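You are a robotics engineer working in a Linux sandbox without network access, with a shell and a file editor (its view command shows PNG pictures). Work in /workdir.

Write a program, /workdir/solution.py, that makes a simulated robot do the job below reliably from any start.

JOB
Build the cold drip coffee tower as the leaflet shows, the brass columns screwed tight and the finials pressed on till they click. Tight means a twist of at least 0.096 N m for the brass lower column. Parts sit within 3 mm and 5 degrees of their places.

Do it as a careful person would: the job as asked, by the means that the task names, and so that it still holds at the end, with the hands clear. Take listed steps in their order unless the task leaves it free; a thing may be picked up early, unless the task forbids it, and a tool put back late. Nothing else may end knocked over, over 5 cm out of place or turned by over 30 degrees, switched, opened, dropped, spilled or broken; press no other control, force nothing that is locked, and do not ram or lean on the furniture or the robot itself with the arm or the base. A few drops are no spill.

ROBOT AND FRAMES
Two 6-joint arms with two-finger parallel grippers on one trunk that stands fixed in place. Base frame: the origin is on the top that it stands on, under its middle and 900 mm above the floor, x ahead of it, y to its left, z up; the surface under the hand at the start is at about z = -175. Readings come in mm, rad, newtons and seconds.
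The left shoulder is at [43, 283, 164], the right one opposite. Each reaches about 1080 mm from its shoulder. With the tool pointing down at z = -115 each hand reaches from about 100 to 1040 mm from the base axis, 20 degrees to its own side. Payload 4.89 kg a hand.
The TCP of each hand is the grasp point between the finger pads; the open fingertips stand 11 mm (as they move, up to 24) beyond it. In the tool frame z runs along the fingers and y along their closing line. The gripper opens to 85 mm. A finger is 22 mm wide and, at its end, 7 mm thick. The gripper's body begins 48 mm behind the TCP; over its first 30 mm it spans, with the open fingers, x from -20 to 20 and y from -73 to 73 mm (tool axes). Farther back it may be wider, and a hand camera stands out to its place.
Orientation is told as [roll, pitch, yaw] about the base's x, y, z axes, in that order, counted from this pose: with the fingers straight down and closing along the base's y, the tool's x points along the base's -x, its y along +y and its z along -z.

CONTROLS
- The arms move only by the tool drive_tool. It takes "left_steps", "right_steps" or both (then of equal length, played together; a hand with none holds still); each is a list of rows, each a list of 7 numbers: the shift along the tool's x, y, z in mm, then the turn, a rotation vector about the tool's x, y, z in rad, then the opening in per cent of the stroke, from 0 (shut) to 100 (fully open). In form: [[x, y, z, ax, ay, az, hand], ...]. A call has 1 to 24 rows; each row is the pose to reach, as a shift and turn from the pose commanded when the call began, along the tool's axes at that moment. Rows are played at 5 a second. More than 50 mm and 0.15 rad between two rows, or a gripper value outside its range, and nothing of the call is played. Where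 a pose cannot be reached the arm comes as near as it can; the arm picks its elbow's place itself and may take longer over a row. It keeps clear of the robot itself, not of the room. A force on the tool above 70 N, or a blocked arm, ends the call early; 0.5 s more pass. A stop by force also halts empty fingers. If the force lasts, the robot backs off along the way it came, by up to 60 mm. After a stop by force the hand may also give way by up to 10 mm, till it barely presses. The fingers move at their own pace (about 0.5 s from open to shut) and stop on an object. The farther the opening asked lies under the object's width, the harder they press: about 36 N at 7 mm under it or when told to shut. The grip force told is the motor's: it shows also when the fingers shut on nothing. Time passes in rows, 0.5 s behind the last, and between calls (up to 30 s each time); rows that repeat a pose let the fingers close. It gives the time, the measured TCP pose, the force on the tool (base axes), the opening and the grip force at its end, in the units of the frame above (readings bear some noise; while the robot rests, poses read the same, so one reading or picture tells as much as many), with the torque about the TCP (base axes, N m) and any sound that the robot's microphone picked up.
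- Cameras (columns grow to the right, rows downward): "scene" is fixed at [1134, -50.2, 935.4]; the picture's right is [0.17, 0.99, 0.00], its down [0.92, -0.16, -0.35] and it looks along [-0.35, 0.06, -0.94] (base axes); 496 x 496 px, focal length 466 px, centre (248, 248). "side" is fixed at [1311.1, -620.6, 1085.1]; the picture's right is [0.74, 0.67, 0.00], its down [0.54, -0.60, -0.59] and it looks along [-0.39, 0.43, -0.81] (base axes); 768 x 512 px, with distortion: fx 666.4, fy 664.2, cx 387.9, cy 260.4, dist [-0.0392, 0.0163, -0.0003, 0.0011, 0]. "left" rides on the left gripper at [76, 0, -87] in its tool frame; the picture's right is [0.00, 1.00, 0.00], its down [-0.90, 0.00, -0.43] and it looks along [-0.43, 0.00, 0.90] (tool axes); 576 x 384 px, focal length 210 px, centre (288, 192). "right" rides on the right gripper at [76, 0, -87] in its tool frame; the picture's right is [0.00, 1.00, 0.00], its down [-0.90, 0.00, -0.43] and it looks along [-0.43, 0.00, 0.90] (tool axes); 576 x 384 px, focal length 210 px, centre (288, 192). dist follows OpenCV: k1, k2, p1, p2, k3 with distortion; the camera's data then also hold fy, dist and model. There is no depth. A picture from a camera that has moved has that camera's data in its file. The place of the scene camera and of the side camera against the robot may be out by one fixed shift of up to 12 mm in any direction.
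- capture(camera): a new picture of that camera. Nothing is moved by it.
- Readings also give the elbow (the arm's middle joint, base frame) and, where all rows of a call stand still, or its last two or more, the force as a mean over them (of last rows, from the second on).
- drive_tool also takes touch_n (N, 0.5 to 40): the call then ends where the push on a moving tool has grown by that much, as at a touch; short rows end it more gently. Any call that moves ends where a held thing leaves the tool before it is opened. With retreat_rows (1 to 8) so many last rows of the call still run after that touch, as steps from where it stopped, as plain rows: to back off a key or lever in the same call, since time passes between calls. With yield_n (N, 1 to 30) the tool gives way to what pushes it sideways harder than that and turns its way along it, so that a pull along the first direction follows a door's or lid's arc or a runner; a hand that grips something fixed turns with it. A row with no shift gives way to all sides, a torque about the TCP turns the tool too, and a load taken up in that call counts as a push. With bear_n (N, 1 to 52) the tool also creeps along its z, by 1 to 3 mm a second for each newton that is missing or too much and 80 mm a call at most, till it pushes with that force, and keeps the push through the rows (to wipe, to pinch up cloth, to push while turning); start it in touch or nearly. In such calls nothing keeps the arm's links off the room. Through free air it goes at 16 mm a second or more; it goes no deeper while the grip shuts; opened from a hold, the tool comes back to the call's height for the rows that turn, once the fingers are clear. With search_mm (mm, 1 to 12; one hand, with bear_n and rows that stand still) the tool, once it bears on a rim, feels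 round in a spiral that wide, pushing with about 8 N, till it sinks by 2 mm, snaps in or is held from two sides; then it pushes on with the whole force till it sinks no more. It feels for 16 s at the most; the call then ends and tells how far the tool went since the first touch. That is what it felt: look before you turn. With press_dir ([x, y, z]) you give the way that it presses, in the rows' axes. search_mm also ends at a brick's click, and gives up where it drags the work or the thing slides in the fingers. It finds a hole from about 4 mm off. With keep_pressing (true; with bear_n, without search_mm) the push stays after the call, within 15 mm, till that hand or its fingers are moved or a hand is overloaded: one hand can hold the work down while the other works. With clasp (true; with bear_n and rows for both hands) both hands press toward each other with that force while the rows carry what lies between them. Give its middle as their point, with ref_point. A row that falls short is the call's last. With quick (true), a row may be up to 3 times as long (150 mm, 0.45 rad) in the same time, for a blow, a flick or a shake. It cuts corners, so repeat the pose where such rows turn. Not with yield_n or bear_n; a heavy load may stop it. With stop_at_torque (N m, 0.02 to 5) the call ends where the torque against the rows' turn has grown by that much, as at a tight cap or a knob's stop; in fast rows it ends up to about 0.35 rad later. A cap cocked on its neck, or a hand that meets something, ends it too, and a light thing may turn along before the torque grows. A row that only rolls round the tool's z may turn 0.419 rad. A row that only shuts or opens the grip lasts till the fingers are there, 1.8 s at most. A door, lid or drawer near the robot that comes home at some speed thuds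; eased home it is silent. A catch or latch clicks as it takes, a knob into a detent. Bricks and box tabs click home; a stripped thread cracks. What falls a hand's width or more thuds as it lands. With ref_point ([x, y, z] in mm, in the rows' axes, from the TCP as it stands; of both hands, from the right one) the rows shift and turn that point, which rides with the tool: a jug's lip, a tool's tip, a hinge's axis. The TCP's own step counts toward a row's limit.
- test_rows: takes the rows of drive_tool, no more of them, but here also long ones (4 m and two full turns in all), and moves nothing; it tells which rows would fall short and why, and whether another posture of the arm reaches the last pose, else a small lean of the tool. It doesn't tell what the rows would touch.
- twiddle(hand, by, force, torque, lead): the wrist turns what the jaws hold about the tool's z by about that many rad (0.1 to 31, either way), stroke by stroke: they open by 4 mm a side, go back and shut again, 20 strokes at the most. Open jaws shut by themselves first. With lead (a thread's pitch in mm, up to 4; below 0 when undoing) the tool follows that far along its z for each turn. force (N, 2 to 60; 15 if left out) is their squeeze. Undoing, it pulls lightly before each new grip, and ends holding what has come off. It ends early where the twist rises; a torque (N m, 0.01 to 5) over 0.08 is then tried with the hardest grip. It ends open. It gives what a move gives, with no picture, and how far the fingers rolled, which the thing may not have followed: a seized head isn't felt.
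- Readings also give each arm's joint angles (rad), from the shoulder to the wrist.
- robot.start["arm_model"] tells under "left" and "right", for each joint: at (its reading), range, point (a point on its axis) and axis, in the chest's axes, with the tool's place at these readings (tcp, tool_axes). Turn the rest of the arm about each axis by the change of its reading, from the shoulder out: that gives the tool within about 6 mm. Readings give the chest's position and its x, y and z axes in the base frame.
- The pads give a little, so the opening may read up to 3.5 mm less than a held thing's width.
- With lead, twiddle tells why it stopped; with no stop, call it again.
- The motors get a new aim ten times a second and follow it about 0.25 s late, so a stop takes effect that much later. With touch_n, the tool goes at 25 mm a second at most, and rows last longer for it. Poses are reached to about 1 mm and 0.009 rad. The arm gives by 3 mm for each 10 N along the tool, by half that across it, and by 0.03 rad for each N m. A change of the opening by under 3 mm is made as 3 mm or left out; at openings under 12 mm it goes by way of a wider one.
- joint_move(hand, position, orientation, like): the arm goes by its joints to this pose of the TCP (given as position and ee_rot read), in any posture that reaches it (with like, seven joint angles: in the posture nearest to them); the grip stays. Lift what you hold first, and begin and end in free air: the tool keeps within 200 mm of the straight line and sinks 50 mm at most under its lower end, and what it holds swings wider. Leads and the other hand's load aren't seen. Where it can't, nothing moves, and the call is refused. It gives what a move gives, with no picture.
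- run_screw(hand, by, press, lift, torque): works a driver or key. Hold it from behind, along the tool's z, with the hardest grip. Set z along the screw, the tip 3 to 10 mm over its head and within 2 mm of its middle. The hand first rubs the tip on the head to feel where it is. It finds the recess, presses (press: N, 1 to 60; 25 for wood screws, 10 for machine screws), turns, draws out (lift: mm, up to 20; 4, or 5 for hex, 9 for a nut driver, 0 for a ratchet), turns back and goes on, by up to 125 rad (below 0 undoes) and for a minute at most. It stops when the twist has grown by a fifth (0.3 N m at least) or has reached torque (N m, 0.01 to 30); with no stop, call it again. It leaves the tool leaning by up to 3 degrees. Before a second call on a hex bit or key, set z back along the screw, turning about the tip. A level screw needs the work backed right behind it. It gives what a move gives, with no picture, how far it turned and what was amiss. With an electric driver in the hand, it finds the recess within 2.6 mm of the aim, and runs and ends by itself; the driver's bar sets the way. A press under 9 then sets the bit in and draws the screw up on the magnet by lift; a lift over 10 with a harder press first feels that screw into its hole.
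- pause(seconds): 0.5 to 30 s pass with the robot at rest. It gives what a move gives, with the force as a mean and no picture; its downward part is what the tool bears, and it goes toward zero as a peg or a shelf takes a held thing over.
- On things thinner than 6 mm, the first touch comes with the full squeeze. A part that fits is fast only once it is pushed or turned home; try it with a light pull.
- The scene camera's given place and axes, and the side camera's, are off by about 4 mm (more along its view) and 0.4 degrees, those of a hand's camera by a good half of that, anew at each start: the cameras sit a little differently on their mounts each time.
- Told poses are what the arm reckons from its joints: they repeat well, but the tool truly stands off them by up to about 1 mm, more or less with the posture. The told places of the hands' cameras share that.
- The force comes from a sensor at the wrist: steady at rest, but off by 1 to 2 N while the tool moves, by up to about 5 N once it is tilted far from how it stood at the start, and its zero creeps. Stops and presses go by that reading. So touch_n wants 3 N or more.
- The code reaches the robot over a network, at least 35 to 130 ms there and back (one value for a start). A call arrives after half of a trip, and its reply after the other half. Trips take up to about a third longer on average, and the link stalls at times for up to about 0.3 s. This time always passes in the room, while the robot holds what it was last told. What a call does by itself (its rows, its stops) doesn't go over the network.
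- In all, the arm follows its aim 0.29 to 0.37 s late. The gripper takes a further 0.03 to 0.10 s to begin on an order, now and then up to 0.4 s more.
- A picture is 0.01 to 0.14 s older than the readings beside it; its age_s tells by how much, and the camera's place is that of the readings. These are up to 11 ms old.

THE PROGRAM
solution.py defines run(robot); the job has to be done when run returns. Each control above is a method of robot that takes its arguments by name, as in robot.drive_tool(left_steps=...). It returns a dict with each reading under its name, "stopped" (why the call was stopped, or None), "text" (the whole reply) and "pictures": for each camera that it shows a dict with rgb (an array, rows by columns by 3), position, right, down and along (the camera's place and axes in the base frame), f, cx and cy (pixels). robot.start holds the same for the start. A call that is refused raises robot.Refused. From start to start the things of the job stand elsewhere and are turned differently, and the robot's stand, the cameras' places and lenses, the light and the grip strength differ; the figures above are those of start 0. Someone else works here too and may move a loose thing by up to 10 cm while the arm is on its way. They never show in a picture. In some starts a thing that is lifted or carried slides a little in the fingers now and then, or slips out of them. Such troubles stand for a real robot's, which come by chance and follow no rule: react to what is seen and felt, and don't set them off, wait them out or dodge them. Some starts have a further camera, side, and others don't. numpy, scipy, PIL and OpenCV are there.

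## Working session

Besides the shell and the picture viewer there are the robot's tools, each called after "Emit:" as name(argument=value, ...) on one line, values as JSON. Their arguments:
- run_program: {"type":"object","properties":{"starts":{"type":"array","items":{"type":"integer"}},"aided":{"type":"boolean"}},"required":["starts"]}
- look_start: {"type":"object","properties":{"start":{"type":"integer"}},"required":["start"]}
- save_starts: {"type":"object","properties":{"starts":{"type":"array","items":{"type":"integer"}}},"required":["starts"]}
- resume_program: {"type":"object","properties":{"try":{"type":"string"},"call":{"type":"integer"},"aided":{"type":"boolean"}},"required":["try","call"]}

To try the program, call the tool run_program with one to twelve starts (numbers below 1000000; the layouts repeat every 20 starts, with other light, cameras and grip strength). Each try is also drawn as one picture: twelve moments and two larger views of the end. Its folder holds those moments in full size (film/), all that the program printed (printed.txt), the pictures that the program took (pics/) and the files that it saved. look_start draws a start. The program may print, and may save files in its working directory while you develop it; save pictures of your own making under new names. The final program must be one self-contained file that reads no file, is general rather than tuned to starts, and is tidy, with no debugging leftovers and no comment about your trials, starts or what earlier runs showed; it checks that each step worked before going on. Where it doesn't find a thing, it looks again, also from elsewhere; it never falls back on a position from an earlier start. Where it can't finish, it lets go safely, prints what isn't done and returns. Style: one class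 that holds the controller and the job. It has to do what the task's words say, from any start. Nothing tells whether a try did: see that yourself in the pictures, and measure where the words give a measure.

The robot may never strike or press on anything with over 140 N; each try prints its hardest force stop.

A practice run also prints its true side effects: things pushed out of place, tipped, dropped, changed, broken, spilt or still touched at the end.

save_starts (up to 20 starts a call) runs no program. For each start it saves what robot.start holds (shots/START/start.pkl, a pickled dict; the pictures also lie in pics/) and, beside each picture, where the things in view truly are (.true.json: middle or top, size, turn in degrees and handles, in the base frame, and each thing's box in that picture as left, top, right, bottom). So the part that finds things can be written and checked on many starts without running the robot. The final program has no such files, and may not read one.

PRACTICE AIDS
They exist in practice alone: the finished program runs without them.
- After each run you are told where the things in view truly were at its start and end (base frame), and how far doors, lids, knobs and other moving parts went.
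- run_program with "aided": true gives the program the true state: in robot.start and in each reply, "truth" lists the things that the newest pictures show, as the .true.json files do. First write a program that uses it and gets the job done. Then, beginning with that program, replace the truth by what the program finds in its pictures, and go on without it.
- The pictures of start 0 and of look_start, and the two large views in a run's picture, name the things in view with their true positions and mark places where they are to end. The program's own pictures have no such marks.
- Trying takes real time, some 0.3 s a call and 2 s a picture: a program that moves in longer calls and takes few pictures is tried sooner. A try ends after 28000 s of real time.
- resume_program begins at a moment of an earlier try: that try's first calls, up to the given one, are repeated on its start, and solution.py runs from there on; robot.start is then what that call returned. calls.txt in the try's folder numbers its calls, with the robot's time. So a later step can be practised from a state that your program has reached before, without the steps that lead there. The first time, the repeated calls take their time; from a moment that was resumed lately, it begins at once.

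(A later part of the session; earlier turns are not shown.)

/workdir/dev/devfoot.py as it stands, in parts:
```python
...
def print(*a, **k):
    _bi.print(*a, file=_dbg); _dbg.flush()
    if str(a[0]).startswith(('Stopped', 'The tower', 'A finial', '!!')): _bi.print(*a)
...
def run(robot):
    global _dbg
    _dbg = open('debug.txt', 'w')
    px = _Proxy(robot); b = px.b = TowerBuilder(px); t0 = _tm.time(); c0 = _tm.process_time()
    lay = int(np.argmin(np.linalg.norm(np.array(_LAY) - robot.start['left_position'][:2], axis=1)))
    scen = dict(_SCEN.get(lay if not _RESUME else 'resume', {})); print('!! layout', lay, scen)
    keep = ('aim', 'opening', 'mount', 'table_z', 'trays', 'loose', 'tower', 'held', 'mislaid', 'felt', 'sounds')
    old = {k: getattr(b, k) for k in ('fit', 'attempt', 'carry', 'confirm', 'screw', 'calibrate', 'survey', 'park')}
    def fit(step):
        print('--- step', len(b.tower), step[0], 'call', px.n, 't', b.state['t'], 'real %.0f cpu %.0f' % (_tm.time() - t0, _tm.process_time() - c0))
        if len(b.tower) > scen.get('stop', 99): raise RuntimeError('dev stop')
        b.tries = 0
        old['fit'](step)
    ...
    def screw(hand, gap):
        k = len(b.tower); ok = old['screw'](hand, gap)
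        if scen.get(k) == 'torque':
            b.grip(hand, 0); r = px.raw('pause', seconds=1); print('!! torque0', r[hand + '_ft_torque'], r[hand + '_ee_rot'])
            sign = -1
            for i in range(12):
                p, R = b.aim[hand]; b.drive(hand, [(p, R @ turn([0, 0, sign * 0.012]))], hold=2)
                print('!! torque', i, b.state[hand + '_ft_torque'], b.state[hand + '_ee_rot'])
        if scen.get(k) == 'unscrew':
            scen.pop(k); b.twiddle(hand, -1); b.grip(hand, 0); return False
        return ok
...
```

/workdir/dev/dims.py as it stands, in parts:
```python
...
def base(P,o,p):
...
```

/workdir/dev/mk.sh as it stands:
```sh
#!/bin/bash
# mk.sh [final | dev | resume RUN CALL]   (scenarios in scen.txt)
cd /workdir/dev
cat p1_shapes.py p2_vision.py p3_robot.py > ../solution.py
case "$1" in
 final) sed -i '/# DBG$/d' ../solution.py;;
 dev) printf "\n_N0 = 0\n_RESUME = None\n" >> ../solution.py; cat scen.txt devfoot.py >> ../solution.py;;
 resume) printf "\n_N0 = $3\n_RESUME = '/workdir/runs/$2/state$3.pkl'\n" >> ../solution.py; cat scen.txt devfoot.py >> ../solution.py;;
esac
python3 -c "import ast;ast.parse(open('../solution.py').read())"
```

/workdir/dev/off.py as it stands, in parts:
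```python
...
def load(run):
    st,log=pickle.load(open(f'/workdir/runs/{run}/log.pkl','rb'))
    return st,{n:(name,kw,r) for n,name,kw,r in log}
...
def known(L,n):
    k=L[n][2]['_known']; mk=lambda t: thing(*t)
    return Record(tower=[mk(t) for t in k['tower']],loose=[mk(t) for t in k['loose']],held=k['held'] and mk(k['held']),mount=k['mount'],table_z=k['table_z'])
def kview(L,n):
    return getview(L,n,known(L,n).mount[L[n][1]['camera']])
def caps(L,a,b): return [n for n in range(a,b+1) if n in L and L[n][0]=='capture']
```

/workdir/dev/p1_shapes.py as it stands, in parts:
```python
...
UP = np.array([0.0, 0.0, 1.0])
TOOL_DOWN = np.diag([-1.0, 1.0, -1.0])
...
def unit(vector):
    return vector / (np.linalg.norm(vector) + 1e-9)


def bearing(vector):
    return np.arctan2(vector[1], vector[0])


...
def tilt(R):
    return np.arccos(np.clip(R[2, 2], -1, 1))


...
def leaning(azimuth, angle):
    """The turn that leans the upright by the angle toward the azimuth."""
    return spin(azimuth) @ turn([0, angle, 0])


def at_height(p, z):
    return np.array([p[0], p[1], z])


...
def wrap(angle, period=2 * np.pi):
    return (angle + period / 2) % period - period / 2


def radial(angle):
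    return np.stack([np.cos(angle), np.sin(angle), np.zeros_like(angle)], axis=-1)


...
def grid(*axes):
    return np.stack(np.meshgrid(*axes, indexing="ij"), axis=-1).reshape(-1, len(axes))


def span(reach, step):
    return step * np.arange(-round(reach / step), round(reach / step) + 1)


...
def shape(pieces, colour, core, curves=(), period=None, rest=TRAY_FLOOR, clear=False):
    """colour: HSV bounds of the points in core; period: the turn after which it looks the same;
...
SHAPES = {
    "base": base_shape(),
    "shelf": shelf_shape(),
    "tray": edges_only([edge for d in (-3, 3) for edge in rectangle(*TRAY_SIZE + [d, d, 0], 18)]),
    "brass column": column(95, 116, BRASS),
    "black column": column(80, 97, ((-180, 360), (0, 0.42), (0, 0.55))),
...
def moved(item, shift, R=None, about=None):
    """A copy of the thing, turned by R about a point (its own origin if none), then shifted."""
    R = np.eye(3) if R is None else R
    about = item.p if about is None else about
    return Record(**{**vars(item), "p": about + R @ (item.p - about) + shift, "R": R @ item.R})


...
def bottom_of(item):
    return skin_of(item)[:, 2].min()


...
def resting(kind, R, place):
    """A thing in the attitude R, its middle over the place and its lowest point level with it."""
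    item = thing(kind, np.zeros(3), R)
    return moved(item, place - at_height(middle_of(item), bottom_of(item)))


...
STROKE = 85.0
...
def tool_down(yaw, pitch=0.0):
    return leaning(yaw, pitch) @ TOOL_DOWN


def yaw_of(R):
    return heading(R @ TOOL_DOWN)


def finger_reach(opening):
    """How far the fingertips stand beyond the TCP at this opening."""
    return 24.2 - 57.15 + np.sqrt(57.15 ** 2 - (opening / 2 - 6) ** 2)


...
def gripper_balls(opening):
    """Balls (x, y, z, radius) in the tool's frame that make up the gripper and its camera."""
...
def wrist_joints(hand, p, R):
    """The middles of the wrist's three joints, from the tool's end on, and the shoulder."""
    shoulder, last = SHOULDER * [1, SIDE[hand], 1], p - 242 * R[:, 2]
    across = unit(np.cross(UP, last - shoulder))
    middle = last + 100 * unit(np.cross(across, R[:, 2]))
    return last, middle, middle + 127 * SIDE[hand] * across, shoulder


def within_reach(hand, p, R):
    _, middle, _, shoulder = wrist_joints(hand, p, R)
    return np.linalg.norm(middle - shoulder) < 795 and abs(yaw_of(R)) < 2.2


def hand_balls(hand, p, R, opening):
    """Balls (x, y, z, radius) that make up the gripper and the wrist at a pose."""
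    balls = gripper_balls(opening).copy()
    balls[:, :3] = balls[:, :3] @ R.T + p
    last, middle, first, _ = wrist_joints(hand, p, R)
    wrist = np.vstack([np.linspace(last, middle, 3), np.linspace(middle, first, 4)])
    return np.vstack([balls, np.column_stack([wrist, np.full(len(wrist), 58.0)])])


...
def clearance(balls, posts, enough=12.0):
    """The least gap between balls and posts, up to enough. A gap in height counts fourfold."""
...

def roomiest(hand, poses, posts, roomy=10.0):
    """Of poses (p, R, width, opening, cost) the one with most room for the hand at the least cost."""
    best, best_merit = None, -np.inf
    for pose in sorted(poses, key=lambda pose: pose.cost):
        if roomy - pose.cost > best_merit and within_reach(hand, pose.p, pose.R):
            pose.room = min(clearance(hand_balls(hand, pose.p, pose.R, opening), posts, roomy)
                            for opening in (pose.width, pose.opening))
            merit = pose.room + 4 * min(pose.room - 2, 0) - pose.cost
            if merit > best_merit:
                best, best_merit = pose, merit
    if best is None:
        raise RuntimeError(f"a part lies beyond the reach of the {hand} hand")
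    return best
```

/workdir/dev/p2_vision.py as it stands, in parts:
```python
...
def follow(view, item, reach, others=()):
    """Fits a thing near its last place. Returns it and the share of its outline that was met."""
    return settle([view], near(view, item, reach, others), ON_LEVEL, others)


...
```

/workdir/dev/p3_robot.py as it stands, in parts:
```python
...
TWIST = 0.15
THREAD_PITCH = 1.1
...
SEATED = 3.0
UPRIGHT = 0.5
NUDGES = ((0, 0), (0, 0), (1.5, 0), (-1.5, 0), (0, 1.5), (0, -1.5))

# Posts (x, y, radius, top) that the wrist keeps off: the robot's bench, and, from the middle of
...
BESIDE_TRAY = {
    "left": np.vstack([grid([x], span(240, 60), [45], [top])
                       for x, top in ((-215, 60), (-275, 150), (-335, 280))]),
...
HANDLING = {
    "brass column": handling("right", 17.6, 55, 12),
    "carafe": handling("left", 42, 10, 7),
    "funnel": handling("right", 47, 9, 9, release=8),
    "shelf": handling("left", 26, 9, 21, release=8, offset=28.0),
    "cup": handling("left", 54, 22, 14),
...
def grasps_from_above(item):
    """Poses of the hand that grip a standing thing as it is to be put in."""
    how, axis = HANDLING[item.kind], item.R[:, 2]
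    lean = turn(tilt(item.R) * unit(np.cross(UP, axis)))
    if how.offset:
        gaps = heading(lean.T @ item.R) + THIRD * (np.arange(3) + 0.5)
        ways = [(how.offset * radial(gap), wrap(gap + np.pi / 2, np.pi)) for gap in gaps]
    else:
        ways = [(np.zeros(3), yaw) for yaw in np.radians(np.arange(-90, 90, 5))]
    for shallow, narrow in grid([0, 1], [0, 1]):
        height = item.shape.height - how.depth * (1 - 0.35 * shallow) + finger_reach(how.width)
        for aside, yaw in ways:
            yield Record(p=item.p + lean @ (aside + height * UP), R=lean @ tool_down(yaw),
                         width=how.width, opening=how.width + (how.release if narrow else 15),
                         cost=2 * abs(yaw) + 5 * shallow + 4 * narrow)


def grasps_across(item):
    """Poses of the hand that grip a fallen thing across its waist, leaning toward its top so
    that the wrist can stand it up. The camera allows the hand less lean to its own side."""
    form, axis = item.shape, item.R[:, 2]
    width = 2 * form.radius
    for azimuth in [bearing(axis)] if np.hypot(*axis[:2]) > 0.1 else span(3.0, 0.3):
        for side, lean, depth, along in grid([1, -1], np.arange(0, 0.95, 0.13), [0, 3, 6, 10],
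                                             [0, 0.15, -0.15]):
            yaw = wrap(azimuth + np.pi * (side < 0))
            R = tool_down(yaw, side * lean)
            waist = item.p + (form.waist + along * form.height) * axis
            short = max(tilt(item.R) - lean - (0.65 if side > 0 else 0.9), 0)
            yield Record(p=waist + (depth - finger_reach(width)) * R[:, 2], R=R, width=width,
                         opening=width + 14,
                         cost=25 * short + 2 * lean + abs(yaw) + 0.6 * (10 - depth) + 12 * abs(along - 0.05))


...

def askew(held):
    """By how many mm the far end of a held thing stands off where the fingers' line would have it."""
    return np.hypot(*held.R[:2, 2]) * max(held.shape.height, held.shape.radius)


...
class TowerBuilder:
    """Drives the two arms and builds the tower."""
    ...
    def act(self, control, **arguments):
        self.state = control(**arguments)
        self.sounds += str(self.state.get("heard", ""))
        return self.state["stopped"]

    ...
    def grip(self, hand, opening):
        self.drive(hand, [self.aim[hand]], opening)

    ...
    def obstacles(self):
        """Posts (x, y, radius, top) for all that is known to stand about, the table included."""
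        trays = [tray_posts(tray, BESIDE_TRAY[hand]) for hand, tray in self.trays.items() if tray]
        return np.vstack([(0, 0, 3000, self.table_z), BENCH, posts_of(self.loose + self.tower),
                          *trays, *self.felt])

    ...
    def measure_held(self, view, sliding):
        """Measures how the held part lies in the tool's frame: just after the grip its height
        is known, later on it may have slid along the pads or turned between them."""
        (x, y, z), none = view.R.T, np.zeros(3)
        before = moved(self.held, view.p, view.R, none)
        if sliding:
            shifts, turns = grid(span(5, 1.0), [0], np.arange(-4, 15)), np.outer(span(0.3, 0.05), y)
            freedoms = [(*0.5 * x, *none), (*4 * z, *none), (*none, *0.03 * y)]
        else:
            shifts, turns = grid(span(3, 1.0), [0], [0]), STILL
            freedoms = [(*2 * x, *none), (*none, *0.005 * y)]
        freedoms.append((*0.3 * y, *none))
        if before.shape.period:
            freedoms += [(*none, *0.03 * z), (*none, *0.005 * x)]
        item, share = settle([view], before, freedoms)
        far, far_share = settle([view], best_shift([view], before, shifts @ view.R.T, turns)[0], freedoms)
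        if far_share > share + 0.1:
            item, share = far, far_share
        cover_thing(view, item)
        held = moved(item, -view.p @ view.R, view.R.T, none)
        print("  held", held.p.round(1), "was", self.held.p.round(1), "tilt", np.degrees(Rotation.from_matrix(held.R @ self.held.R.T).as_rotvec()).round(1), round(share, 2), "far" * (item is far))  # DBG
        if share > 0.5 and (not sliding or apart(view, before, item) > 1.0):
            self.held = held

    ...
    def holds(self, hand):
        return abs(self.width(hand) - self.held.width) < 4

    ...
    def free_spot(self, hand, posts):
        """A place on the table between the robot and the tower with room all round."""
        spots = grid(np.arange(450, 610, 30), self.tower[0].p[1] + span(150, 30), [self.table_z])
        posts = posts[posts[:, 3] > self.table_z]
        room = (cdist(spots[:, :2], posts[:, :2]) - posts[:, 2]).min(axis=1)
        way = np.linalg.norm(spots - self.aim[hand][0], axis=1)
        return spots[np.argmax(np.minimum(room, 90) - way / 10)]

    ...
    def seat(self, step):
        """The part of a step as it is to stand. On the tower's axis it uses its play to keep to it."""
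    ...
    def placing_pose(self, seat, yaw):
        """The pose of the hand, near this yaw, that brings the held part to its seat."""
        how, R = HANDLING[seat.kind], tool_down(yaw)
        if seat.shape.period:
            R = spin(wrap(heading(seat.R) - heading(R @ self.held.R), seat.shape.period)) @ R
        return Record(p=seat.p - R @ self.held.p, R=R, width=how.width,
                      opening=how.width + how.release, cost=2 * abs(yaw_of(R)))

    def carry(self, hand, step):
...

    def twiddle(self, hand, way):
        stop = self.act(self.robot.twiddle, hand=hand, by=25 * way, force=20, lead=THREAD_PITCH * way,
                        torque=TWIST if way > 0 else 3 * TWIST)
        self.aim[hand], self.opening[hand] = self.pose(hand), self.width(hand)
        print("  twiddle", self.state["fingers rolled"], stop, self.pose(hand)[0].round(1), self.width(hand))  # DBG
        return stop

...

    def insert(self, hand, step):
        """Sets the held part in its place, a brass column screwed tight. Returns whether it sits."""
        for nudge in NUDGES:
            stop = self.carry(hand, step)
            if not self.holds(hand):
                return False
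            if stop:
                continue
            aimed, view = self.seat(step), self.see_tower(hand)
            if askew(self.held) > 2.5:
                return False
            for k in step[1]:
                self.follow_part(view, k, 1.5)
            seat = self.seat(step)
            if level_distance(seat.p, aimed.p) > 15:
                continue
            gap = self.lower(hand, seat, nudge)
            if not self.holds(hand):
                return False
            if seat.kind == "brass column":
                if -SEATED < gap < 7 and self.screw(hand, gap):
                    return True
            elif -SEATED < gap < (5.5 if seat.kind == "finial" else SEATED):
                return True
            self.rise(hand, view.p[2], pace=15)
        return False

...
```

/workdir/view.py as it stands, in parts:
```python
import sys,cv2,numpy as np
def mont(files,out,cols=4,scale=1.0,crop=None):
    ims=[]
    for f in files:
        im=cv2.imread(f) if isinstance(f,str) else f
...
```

View /workdir/v/a.png

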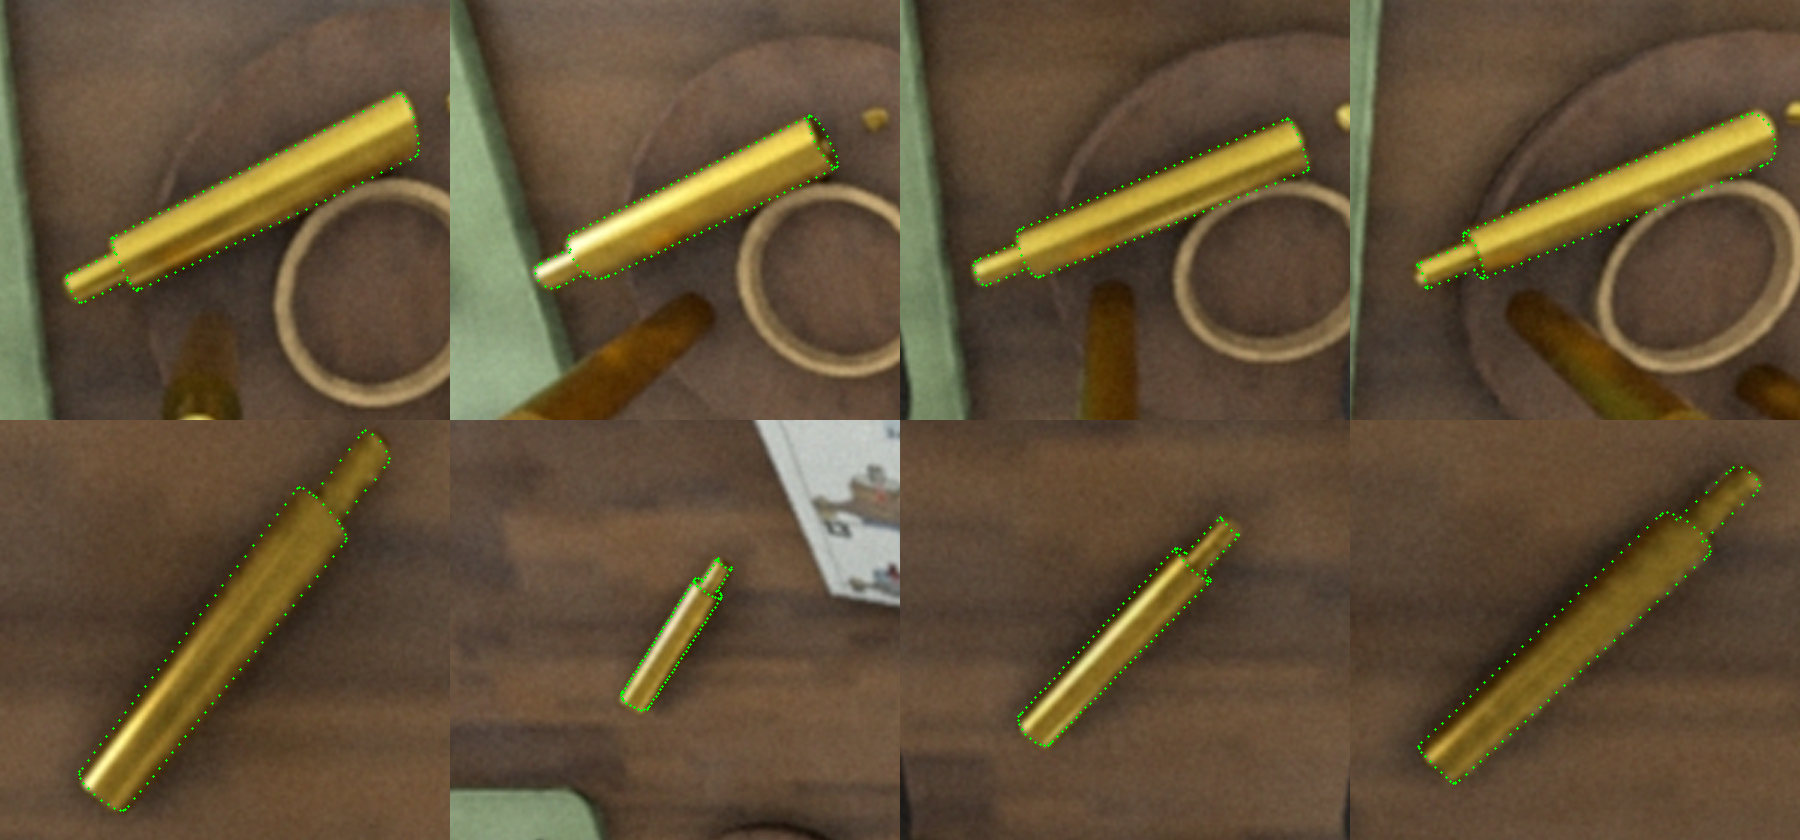

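```bash
cd /workdir && python3 - <<'E'
s=open('dev/p1_shapes.py').read()
a=s.index('def within_reach'); b=s.index('def hand_balls')
s=s[:a]+'''def within_reach(hand, p, R):
    """Whether the arm is long enough for the pose and its last joint can turn that far."""
    last, middle, _, shoulder = wrist_joints(hand, p, R)
    rolled = np.arccos(np.clip(unit(middle - last) @ R[:, 0], -1, 1))
    return np.linalg.norm(middle - shoulder) < 795 and rolled < 2.8 and abs(yaw_of(R)) < 2.7


'''+s[b:]
a=s.index('def roomiest')
s=s[:a]+'''def option(p, R, width, opening, cost, then=()):
    """A pose for the hand, which needs room there open and shut, and at the poses that follow."""
    return Record(p=p, R=R, width=width, opening=opening, cost=cost,
                  stances=[(p, R, width), (p, R, opening), *then])


def roomiest(hand, options, posts, roomy=10.0):
    """The option that gives the hand most room between the posts at the least cost."""
    best, best_merit = None, -np.inf
    for pose in sorted(options, key=lambda pose: pose.cost):
        if roomy - pose.cost > best_merit and all(within_reach(hand, p, R) for p, R, _ in pose.stances):
            pose.room = min(clearance(hand_balls(hand, *stance), posts, roomy) for stance in pose.stances)
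            merit = pose.room + 8 * min(pose.room - 2, 0) - pose.cost
            if merit > best_merit:
                best, best_merit = pose, merit
    if best is None:
        raise RuntimeError(f"a part lies beyond the reach of the {hand} hand")
    return best
'''
open('dev/p1_shapes.py','w').write(s)

s=open('dev/p3_robot.py').read()
s=s.replace('grid([x], span(240, 60), [45], [top])','grid([x], span(190, 47.5), [45], [top])')
s=s.replace('''            yield Record(p=item.p + lean @ (aside + height * UP), R=lean @ tool_down(yaw),
                         width=how.width, opening=how.width + (how.release if narrow else 15),
                         cost=2 * abs(yaw) + 5 * shallow + 4 * narrow)
''','''            yield option(item.p + lean @ (aside + height * UP), lean @ tool_down(yaw), how.width,
                         how.width + (how.release if narrow else 15),
                         2 * abs(yaw) + 5 * shallow + 4 * narrow)
''')
a=s.index('def grasps_across'); b=s.index('def askew')
s=s[:a]+'''def will_stand(form, angle):
    return angle < form.tipping - 0.1


def grasps_across(item):
    """Poses of the hand that grip a fallen thing with the pads' low corners under its waist,
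    leaning toward its top so that the wrist can stand it up. On the camera's side, the hand
    has less room to lean then."""
    form, axis = item.shape, item.R[:, 2]
    width = 2 * form.radius
    for azimuth in [bearing(axis)] if np.hypot(*axis[:2]) > 0.1 else span(3.0, 0.3):
        for side, lean, under, along in grid([1, -1], np.linspace(0, 0.9, 7), [4.5, 7, 9.5, 14],
                                             [0, 0.15, -0.15]):
            yaw, left = wrap(azimuth + np.pi * (side < 0)), tilt(item.R) - lean
            R = tool_down(yaw, side * lean)
            corner = [-side * min(25 * lean, 11), 0, finger_reach(width)]
            p = item.p + (form.waist + along * form.height) * axis - under * UP - R @ corner
            cost = (15 * (not will_stand(form, left - MOST_LEAN)) + abs(yaw) + 2 * lean
                    + 12 * max(left - (0.65 if side > 0 else 0.85), 0)
                    + 50 / under + 12 * abs(along - 0.1))
            yield option(p, R, width, width + 14, cost)


def set_downs(held, width, spot):
    """Poses of the hand that stand the held thing on the spot or, where the wrist cannot turn
    it so far, lay it there with room for a leaning grip."""
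    form, (x, _, z) = held.shape, TOOL_DOWN @ held.R[:, 2]
    pitches = {np.clip(wrap(side * angle - np.arctan2(x, z)), -most, most)
               for angle, side, most in grid(form.tilts, [1, -1], [0.35, 0.55, 0.7, 0.85, MOST_LEAN])}
    for yaw, pitch in grid(span(2.4, 0.3), sorted(pitches)):
        R = tool_down(yaw, pitch)
        part = resting(held.kind, R @ held.R, spot)
        p, angle = part.p - R @ held.p, tilt(part.R)
        drop = max(spot[2] + 1.5 - p[2] - (gripper_balls(width)[:, :3] @ R[2]).min(), 0)
        cost, then = 20 * angle / form.tipping, []
        if not will_stand(form, angle):
            cost = 50 + 10 * angle + 40 * np.abs(np.subtract(form.tilts, angle)).min()
            again = tool_down(yaw, np.copysign(0.8, part.R[:, 2] @ radial(yaw)))
            then = [(at_height(spot, spot[2] + 35), again, width)]
        yield option(p + drop * UP, R, width, min(width + 12, STROKE), cost + drop + abs(yaw), then)


'''+s[b:]
s=s.replace('''UPRIGHT = 0.5
''','''UPRIGHT = 0.5
MOST_LEAN = 1.05
''')
s=s.replace('''        return Record(p=seat.p - R @ self.held.p, R=R, width=how.width,
                      opening=how.width + how.release, cost=2 * abs(yaw_of(R)))
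''','''        return option(seat.p - R @ self.held.p, R, how.width, how.width + how.release, 2 * abs(yaw_of(R)))
''')
s=s.replace('''            shifts, turns = grid(span(5, 1.0), [0], np.arange(-4, 15)), np.outer(span(0.3, 0.05), y)
''','''            slides = np.arange(-4, min(HANDLING[before.kind].depth, 36) + 3)
            shifts, turns = grid(span(5, 1.0), [0], slides), np.outer(span(0.3, 0.05), y)
''')
a=s.index('    def twiddle('); b=s.index('    def insert(')
s=s[:a]+'''    def twiddle(self, hand, way, torque):
        stop = self.act(self.robot.twiddle, hand=hand, by=25 * way, force=20, torque=torque,
                        lead=THREAD_PITCH * way)
        self.aim[hand], self.opening[hand] = self.pose(hand), self.width(hand)
        print("  twiddle", self.state["fingers rolled"], stop, self.pose(hand)[0].round(1), self.width(hand))  # DBG
        return stop

    def screw(self, hand, gap):
        """Screws the held column down and tight. Returns whether it is; if not, it is undone."""
        floor, rolled = self.pose(hand)[0][2] - gap, 0.0
        for _ in range(3):
            stop = self.twiddle(hand, 1, TWIST)
            rolled += self.state["fingers rolled"]
            if stop:
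                break
        if stop and "torque asked" in stop and (rolled > 14 or self.pose(hand)[0][2] < floor + 1.5):
            return True
        self.unscrew(hand)
        return False

    def unscrew(self, hand):
        for _ in range(4):
            self.twiddle(hand, -1, 3 * TWIST)
            if self.holds(hand):
                return self.grip(hand, 0)
        self.held = None
        raise RuntimeError("a brass column is stuck on its stud")

'''+s[b:]
open('dev/p3_robot.py','w').write(s)

s=open('dev/devfoot.py').read()
import re
s=re.sub(r'_LAY = .*\n','_LAY = [[669,-48],[684,-48],[715,-118],[659,-76],[730,-69],[779,-84],[757,-57],[748,-54],[672,-100],[708,-86],[713,-51],[775,-89],[713,-73],[768,-15],[665,1],[700,-113],[669,-132],[770,-23],[758,-55],[769,-95]]\n',s)
s=s.replace("lay = int(np.argmin(np.linalg.norm(np.array(_LAY) - robot.start['left_position'][:2], axis=1)))","base = [t['centre'][:2] for t in robot.start.get('truth', []) if 'base' in t['name']]\n    lay = int(np.argmin(np.linalg.norm(np.array(_LAY) - base[0], axis=1))) if base else -1")
s=s.replace("b.twiddle(hand, -1); b.grip(hand, 0); return False","b.unscrew(hand); return False")
open('dev/devfoot.py','w').write(s)
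E
cat > dev/t4.py <<'E'
exec(open('/workdir/dev/off.py').read())
import time
class Rb: 
    start=pickle.load(open('/workdir/shots/0/start.pkl','rb'))
def builder(run,call):
    b=TowerBuilder(Rb); vars(b).update(pickle.load(open(f'/workdir/runs/{run}/state{call}.pkl','rb')))
    for t in b.loose+b.tower: t.shape=SHAPES[t.kind]
    return b
if __name__=='__main__':
    st,L=load('011_start115')
    for n in caps(L,50,58):
        K=known(L,n)
        if K.held:
            b=builder('011_start115',46); b.held=K.held; b.measure_held(kview(L,n),True)
    b=builder('011_start116',123); b.felt=[]; b.loose=[i for i in b.loose]
    posts=b.obstacles(); print(len(posts))
    for kind in ('brass column','finial','lid','cup','valve','carafe','funnel','filter'):
      hand=HANDLING[kind].hand
      for tl in SHAPES[kind].tilts[1:]:
        out=[]
        t0=time.time()
        for az in range(-180,180,60):
            it=resting(kind,leaning(np.radians(az),tl),np.array([470,-170,b.table_z]))
            seq=''
            for k in range(3):
                g=roomiest(hand,grasps_across(it),posts)
                held=moved(it,-g.p@g.R,g.R.T,np.zeros(3)); b.aim[hand]=g.p,g.R
                spot=b.free_spot(hand,posts)
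                d=roomiest(hand,set_downs(held,g.width,spot),posts)
                R=d.R@held.R; low=bottom_of(moved(held,d.p,d.R,np.zeros(3)))-b.table_z
                seq+='[L%d r%d>L%d r%d t%d d%d]'%(np.degrees(tilt(g.R@TOOL_DOWN)),g.room,np.degrees(tilt(d.R@TOOL_DOWN)),d.room,np.degrees(tilt(R)),low)
                if will_stand(it.shape,tilt(R)): break
                rest=min(it.shape.tilts[1:],key=lambda a:abs(a-tilt(R)))
                it=resting(kind,leaning(bearing(R[:,2]),rest),spot)
            out.append(seq)
        print(kind,round(np.degrees(tl)),'%.0fs'%(time.time()-t0),' '.join(out))
E
timeout 560 python3 dev/t4.py
```

```text
  held [ 1.00e-01 -1.00e-01  1.05e+02] was [ 0.3 -0.2 84.9] tilt [ 0.  -0.2  0. ] 0.82 far
1095
brass column 90 6s [L25 r6>L60 r10 t4 d0] [L34 r6>L55 r10 t0 d0] [L51 r10>L38 r10 t0 d0] [L42 r10>L47 r10 t0 d0] [L51 r10>L38 r10 t0 d0] [L25 r6>L60 r10 t4 d0]
finial 90 9s [L0 r9>L60 r6 t29 d0] [L25 r8>L60 r6 t4 d9] [L51 r7>L20 r10 t18 d0] [L42 r7>L20 r10 t26 d0] [L51 r7>L20 r10 t18 d0] [L25 r8>L60 r6 t4 d9]
finial 133 8s [L17 r10>L17 r10 t132 d0][L42 r9>L60 r6 t29 d7] [L34 r5>L60 r6 t38 d8] [L51 r9>L48 r6 t32 d12] [L42 r9>L60 r6 t29 d39] [L42 r9>L60 r6 t29 d7] [L25 r9>L25 r9 t133 d0][L42 r9>L60 r6 t29 d7]
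finial 180 32s [L42 r10>L4 r10 t133 d0][L42 r9>L60 r6 t29 d7] [L42 r10>L4 r10 t132 d0][L42 r9>L60 r6 t29 d7] [L42 r10>L4 r10 t132 d0][L42 r9>L60 r6 t29 d7] [L42 r10>L4 r10 t133 d0][L42 r9>L60 r6 t29 d7] [L42 r10>L4 r10 t133 d0][L42 r9>L60 r6 t29 d7] [L42 r10>L4 r10 t133 d0][L42 r9>L60 r6 t29 d7]
lid 147 2s [L17 r10>L60 r10 t69 d0] [L25 r10>L60 r10 t61 d0] [L51 r10>L40 r10 t55 d0] [L42 r10>L40 r10 t63 d0] [L51 r10>L40 r10 t55 d0] [L25 r10>L60 r10 t61 d0]
lid 180 10s [L42 r10>L60 r10 t76 d0] [L42 r10>L60 r10 t76 d0] [L42 r10>L60 r10 t76 d0] [L42 r10>L60 r10 t76 d0] [L42 r10>L60 r10 t76 d0] [L42 r10>L60 r10 t76 d0]
cup 55 1s [L0 r10>L54 r10 t0 d0] [L8 r10>L46 r10 t0 d0] [L17 r10>L37 r10 t0 d0] [L17 r10>L37 r10 t0 d0] [L0 r10>L54 r10 t0 d0] [L0 r10>L54 r10 t0 d0]
cup 89 2s [L0 r9>L60 r10 t28 d0] [L42 r10>L46 r10 t0 d0] [L51 r10>L37 r10 t0 d0] [L42 r10>L46 r10 t0 d0] [L42 r6>L46 r10 t0 d0] [L0 r10>L60 r10 t28 d0]
cup 180 9s [L42 r10>L48 r10 t89 d0][L42 r10>L46 r10 t0 d0] [L42 r10>L48 r10 t89 d0][L42 r10>L46 r10 t0 d0] [L42 r10>L48 r10 t89 d0][L42 r10>L46 r10 t0 d0] [L42 r10>L48 r10 t89 d0][L42 r10>L46 r10 t0 d0] [L42 r10>L48 r10 t89 d0][L42 r10>L46 r10 t0 d0] [L42 r10>L48 r10 t89 d0][L42 r10>L46 r10 t0 d0]
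valve 99 8s [L8 r8>L60 r6 t30 d13] [L42 r10>L56 r6 t0 d7] [L51 r10>L40 r6 t7 d2] [L42 r10>L40 r6 t15 d2] [L8 r10>L60 r6 t30 d6] [L8 r7>L60 r6 t30 d13]
valve 180 13s [L51 r10>L29 r4 t99 d4][L42 r10>L56 r6 t0 d7] [L51 r10>L29 r4 t99 d4][L42 r10>L56 r6 t0 d7] [L51 r10>L29 r4 t99 d4][L42 r10>L56 r6 t0 d7] [L51 r10>L29 r4 t99 d4][L42 r10>L56 r6 t0 d7] [L51 r10>L29 r4 t99 d4][L42 r10>L56 r6 t0 d7] [L51 r10>L29 r4 t99 d4][L42 r10>L56 r6 t0 d7]
carafe 90 3s [L0 r10>L60 r10 t29 d0] [L42 r10>L47 r10 t0 d0] [L51 r10>L38 r10 t0 d0] [L42 r10>L47 r10 t0 d0] [L8 r10>L60 r10 t21 d0] [L0 r10>L60 r10 t29 d0]
carafe 180 3s [L51 r10>L38 r10 t90 d0][L42 r10>L47 r10 t0 d0] [L51 r10>L38 r10 t90 d0][L42 r10>L47 r10 t0 d0] [L51 r10>L38 r10 t90 d0][L42 r10>L47 r10 t0 d0] [L51 r10>L38 r10 t90 d0][L42 r10>L47 r10 t0 d0] [L51 r10>L38 r10 t90 d0][L42 r10>L47 r10 t0 d0] [L51 r10>L38 r10 t90 d0][L42 r10>L47 r10 t0 d0]
funnel 90 3s [L17 r10>L40 r10 t32 d0] [L25 r10>L31 r10 t32 d0] [L51 r10>L38 r10 t0 d0] [L42 r10>L40 r10 t6 d0] [L51 r10>L38 r10 t0 d0] [L25 r10>L31 r10 t32 d0]
funnel 180 76s [L42 r6>L60 r10 t76 d0] [L42 r6>L60 r10 t76 d0] [L42 r6>L60 r10 t76 d0] [L42 r6>L60 r10 t76 d0] [L42 r6>L60 r10 t76 d0] [L42 r6>L60 r10 t76 d0]
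filter 123 3s [L17 r9>L48 r10 t57 d0] [L34 r10>L40 r10 t48 d0] [L51 r10>L40 r10 t31 d0] [L42 r10>L40 r10 t39 d0] [L51 r10>L40 r10 t31 d0] [L25 r10>L40 r10 t57 d0]
filter 180 6s [L51 r10>L60 r6 t68 d25] [L51 r10>L60 r6 t68 d25] [L51 r10>L60 r6 t68 d25] [L51 r10>L60 r6 t68 d25] [L51 r10>L60 r6 t68 d25] [L51 r10>L60 r6 t68 d25]
```

```bash
cd /workdir && sed -i 's|cost, then = 20 \* angle / form.tipping, \[\]|cost, then = 30 * angle / form.tipping, []|' dev/p3_robot.py && cat > dev/scen.txt <<'E'
_SCEN = {0: {1: 0.7, 5: 0.7, 14: 0.6}, 1: {2: 0.9, 8: 0.7, 18: 0.7}, 2: {4: 0.7, 10: 0.7, 19: 0.7}, 3: {6: 0.7, 9: 0.7, 15: 0.9},
 4: {7: 0.7, 11: 0.9, 16: 0.4}, 5: {1: 'torque', 2: 'unscrew', 13: 0.7, 17: 0.7},
 6: {k: 'unconfirm' for k in (1, 4, 5, 6, 7, 8, 9, 10, 13, 14, 17, 18, 19)},
 7: {k: 1.0 for k in (4, 5, 6, 7, 8, 9)}, 8: {k: 1.0 for k in (10, 13, 14, 17, 18, 19)},
 9: {1: 0.3, 4: 0.3, 5: 0.4, 7: 0.3, 8: 0.4, 9: 0.4}, 10: {6: 0.3, 10: 0.3, 14: 0.3, 17: 0.3, 18: 0.4, 19: 0.4},
 11: {3: 1.0, 12: 0.5, 15: 0.75, 16: 0.85}}
E
dev/mk.sh dev && timeout 200 python3 dev/mock.py 010_start3 | cut -c1-200; grep -c . /tmp/mock/debug.txt; grep -A12 Traceback /tmp/mock/debug.txt
```

```text
!! layout 3 {6: 0.7, 9: 0.7, 15: 0.9}
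Stopped: the brass column could not be brought to its place. Not fitted: brass column, brass column, brass column, carafe, funnel, shelf, cup, filter, spreader, black column, black column, black colum
!! end call 253 sim 0 real 81 cpu 80
217
```

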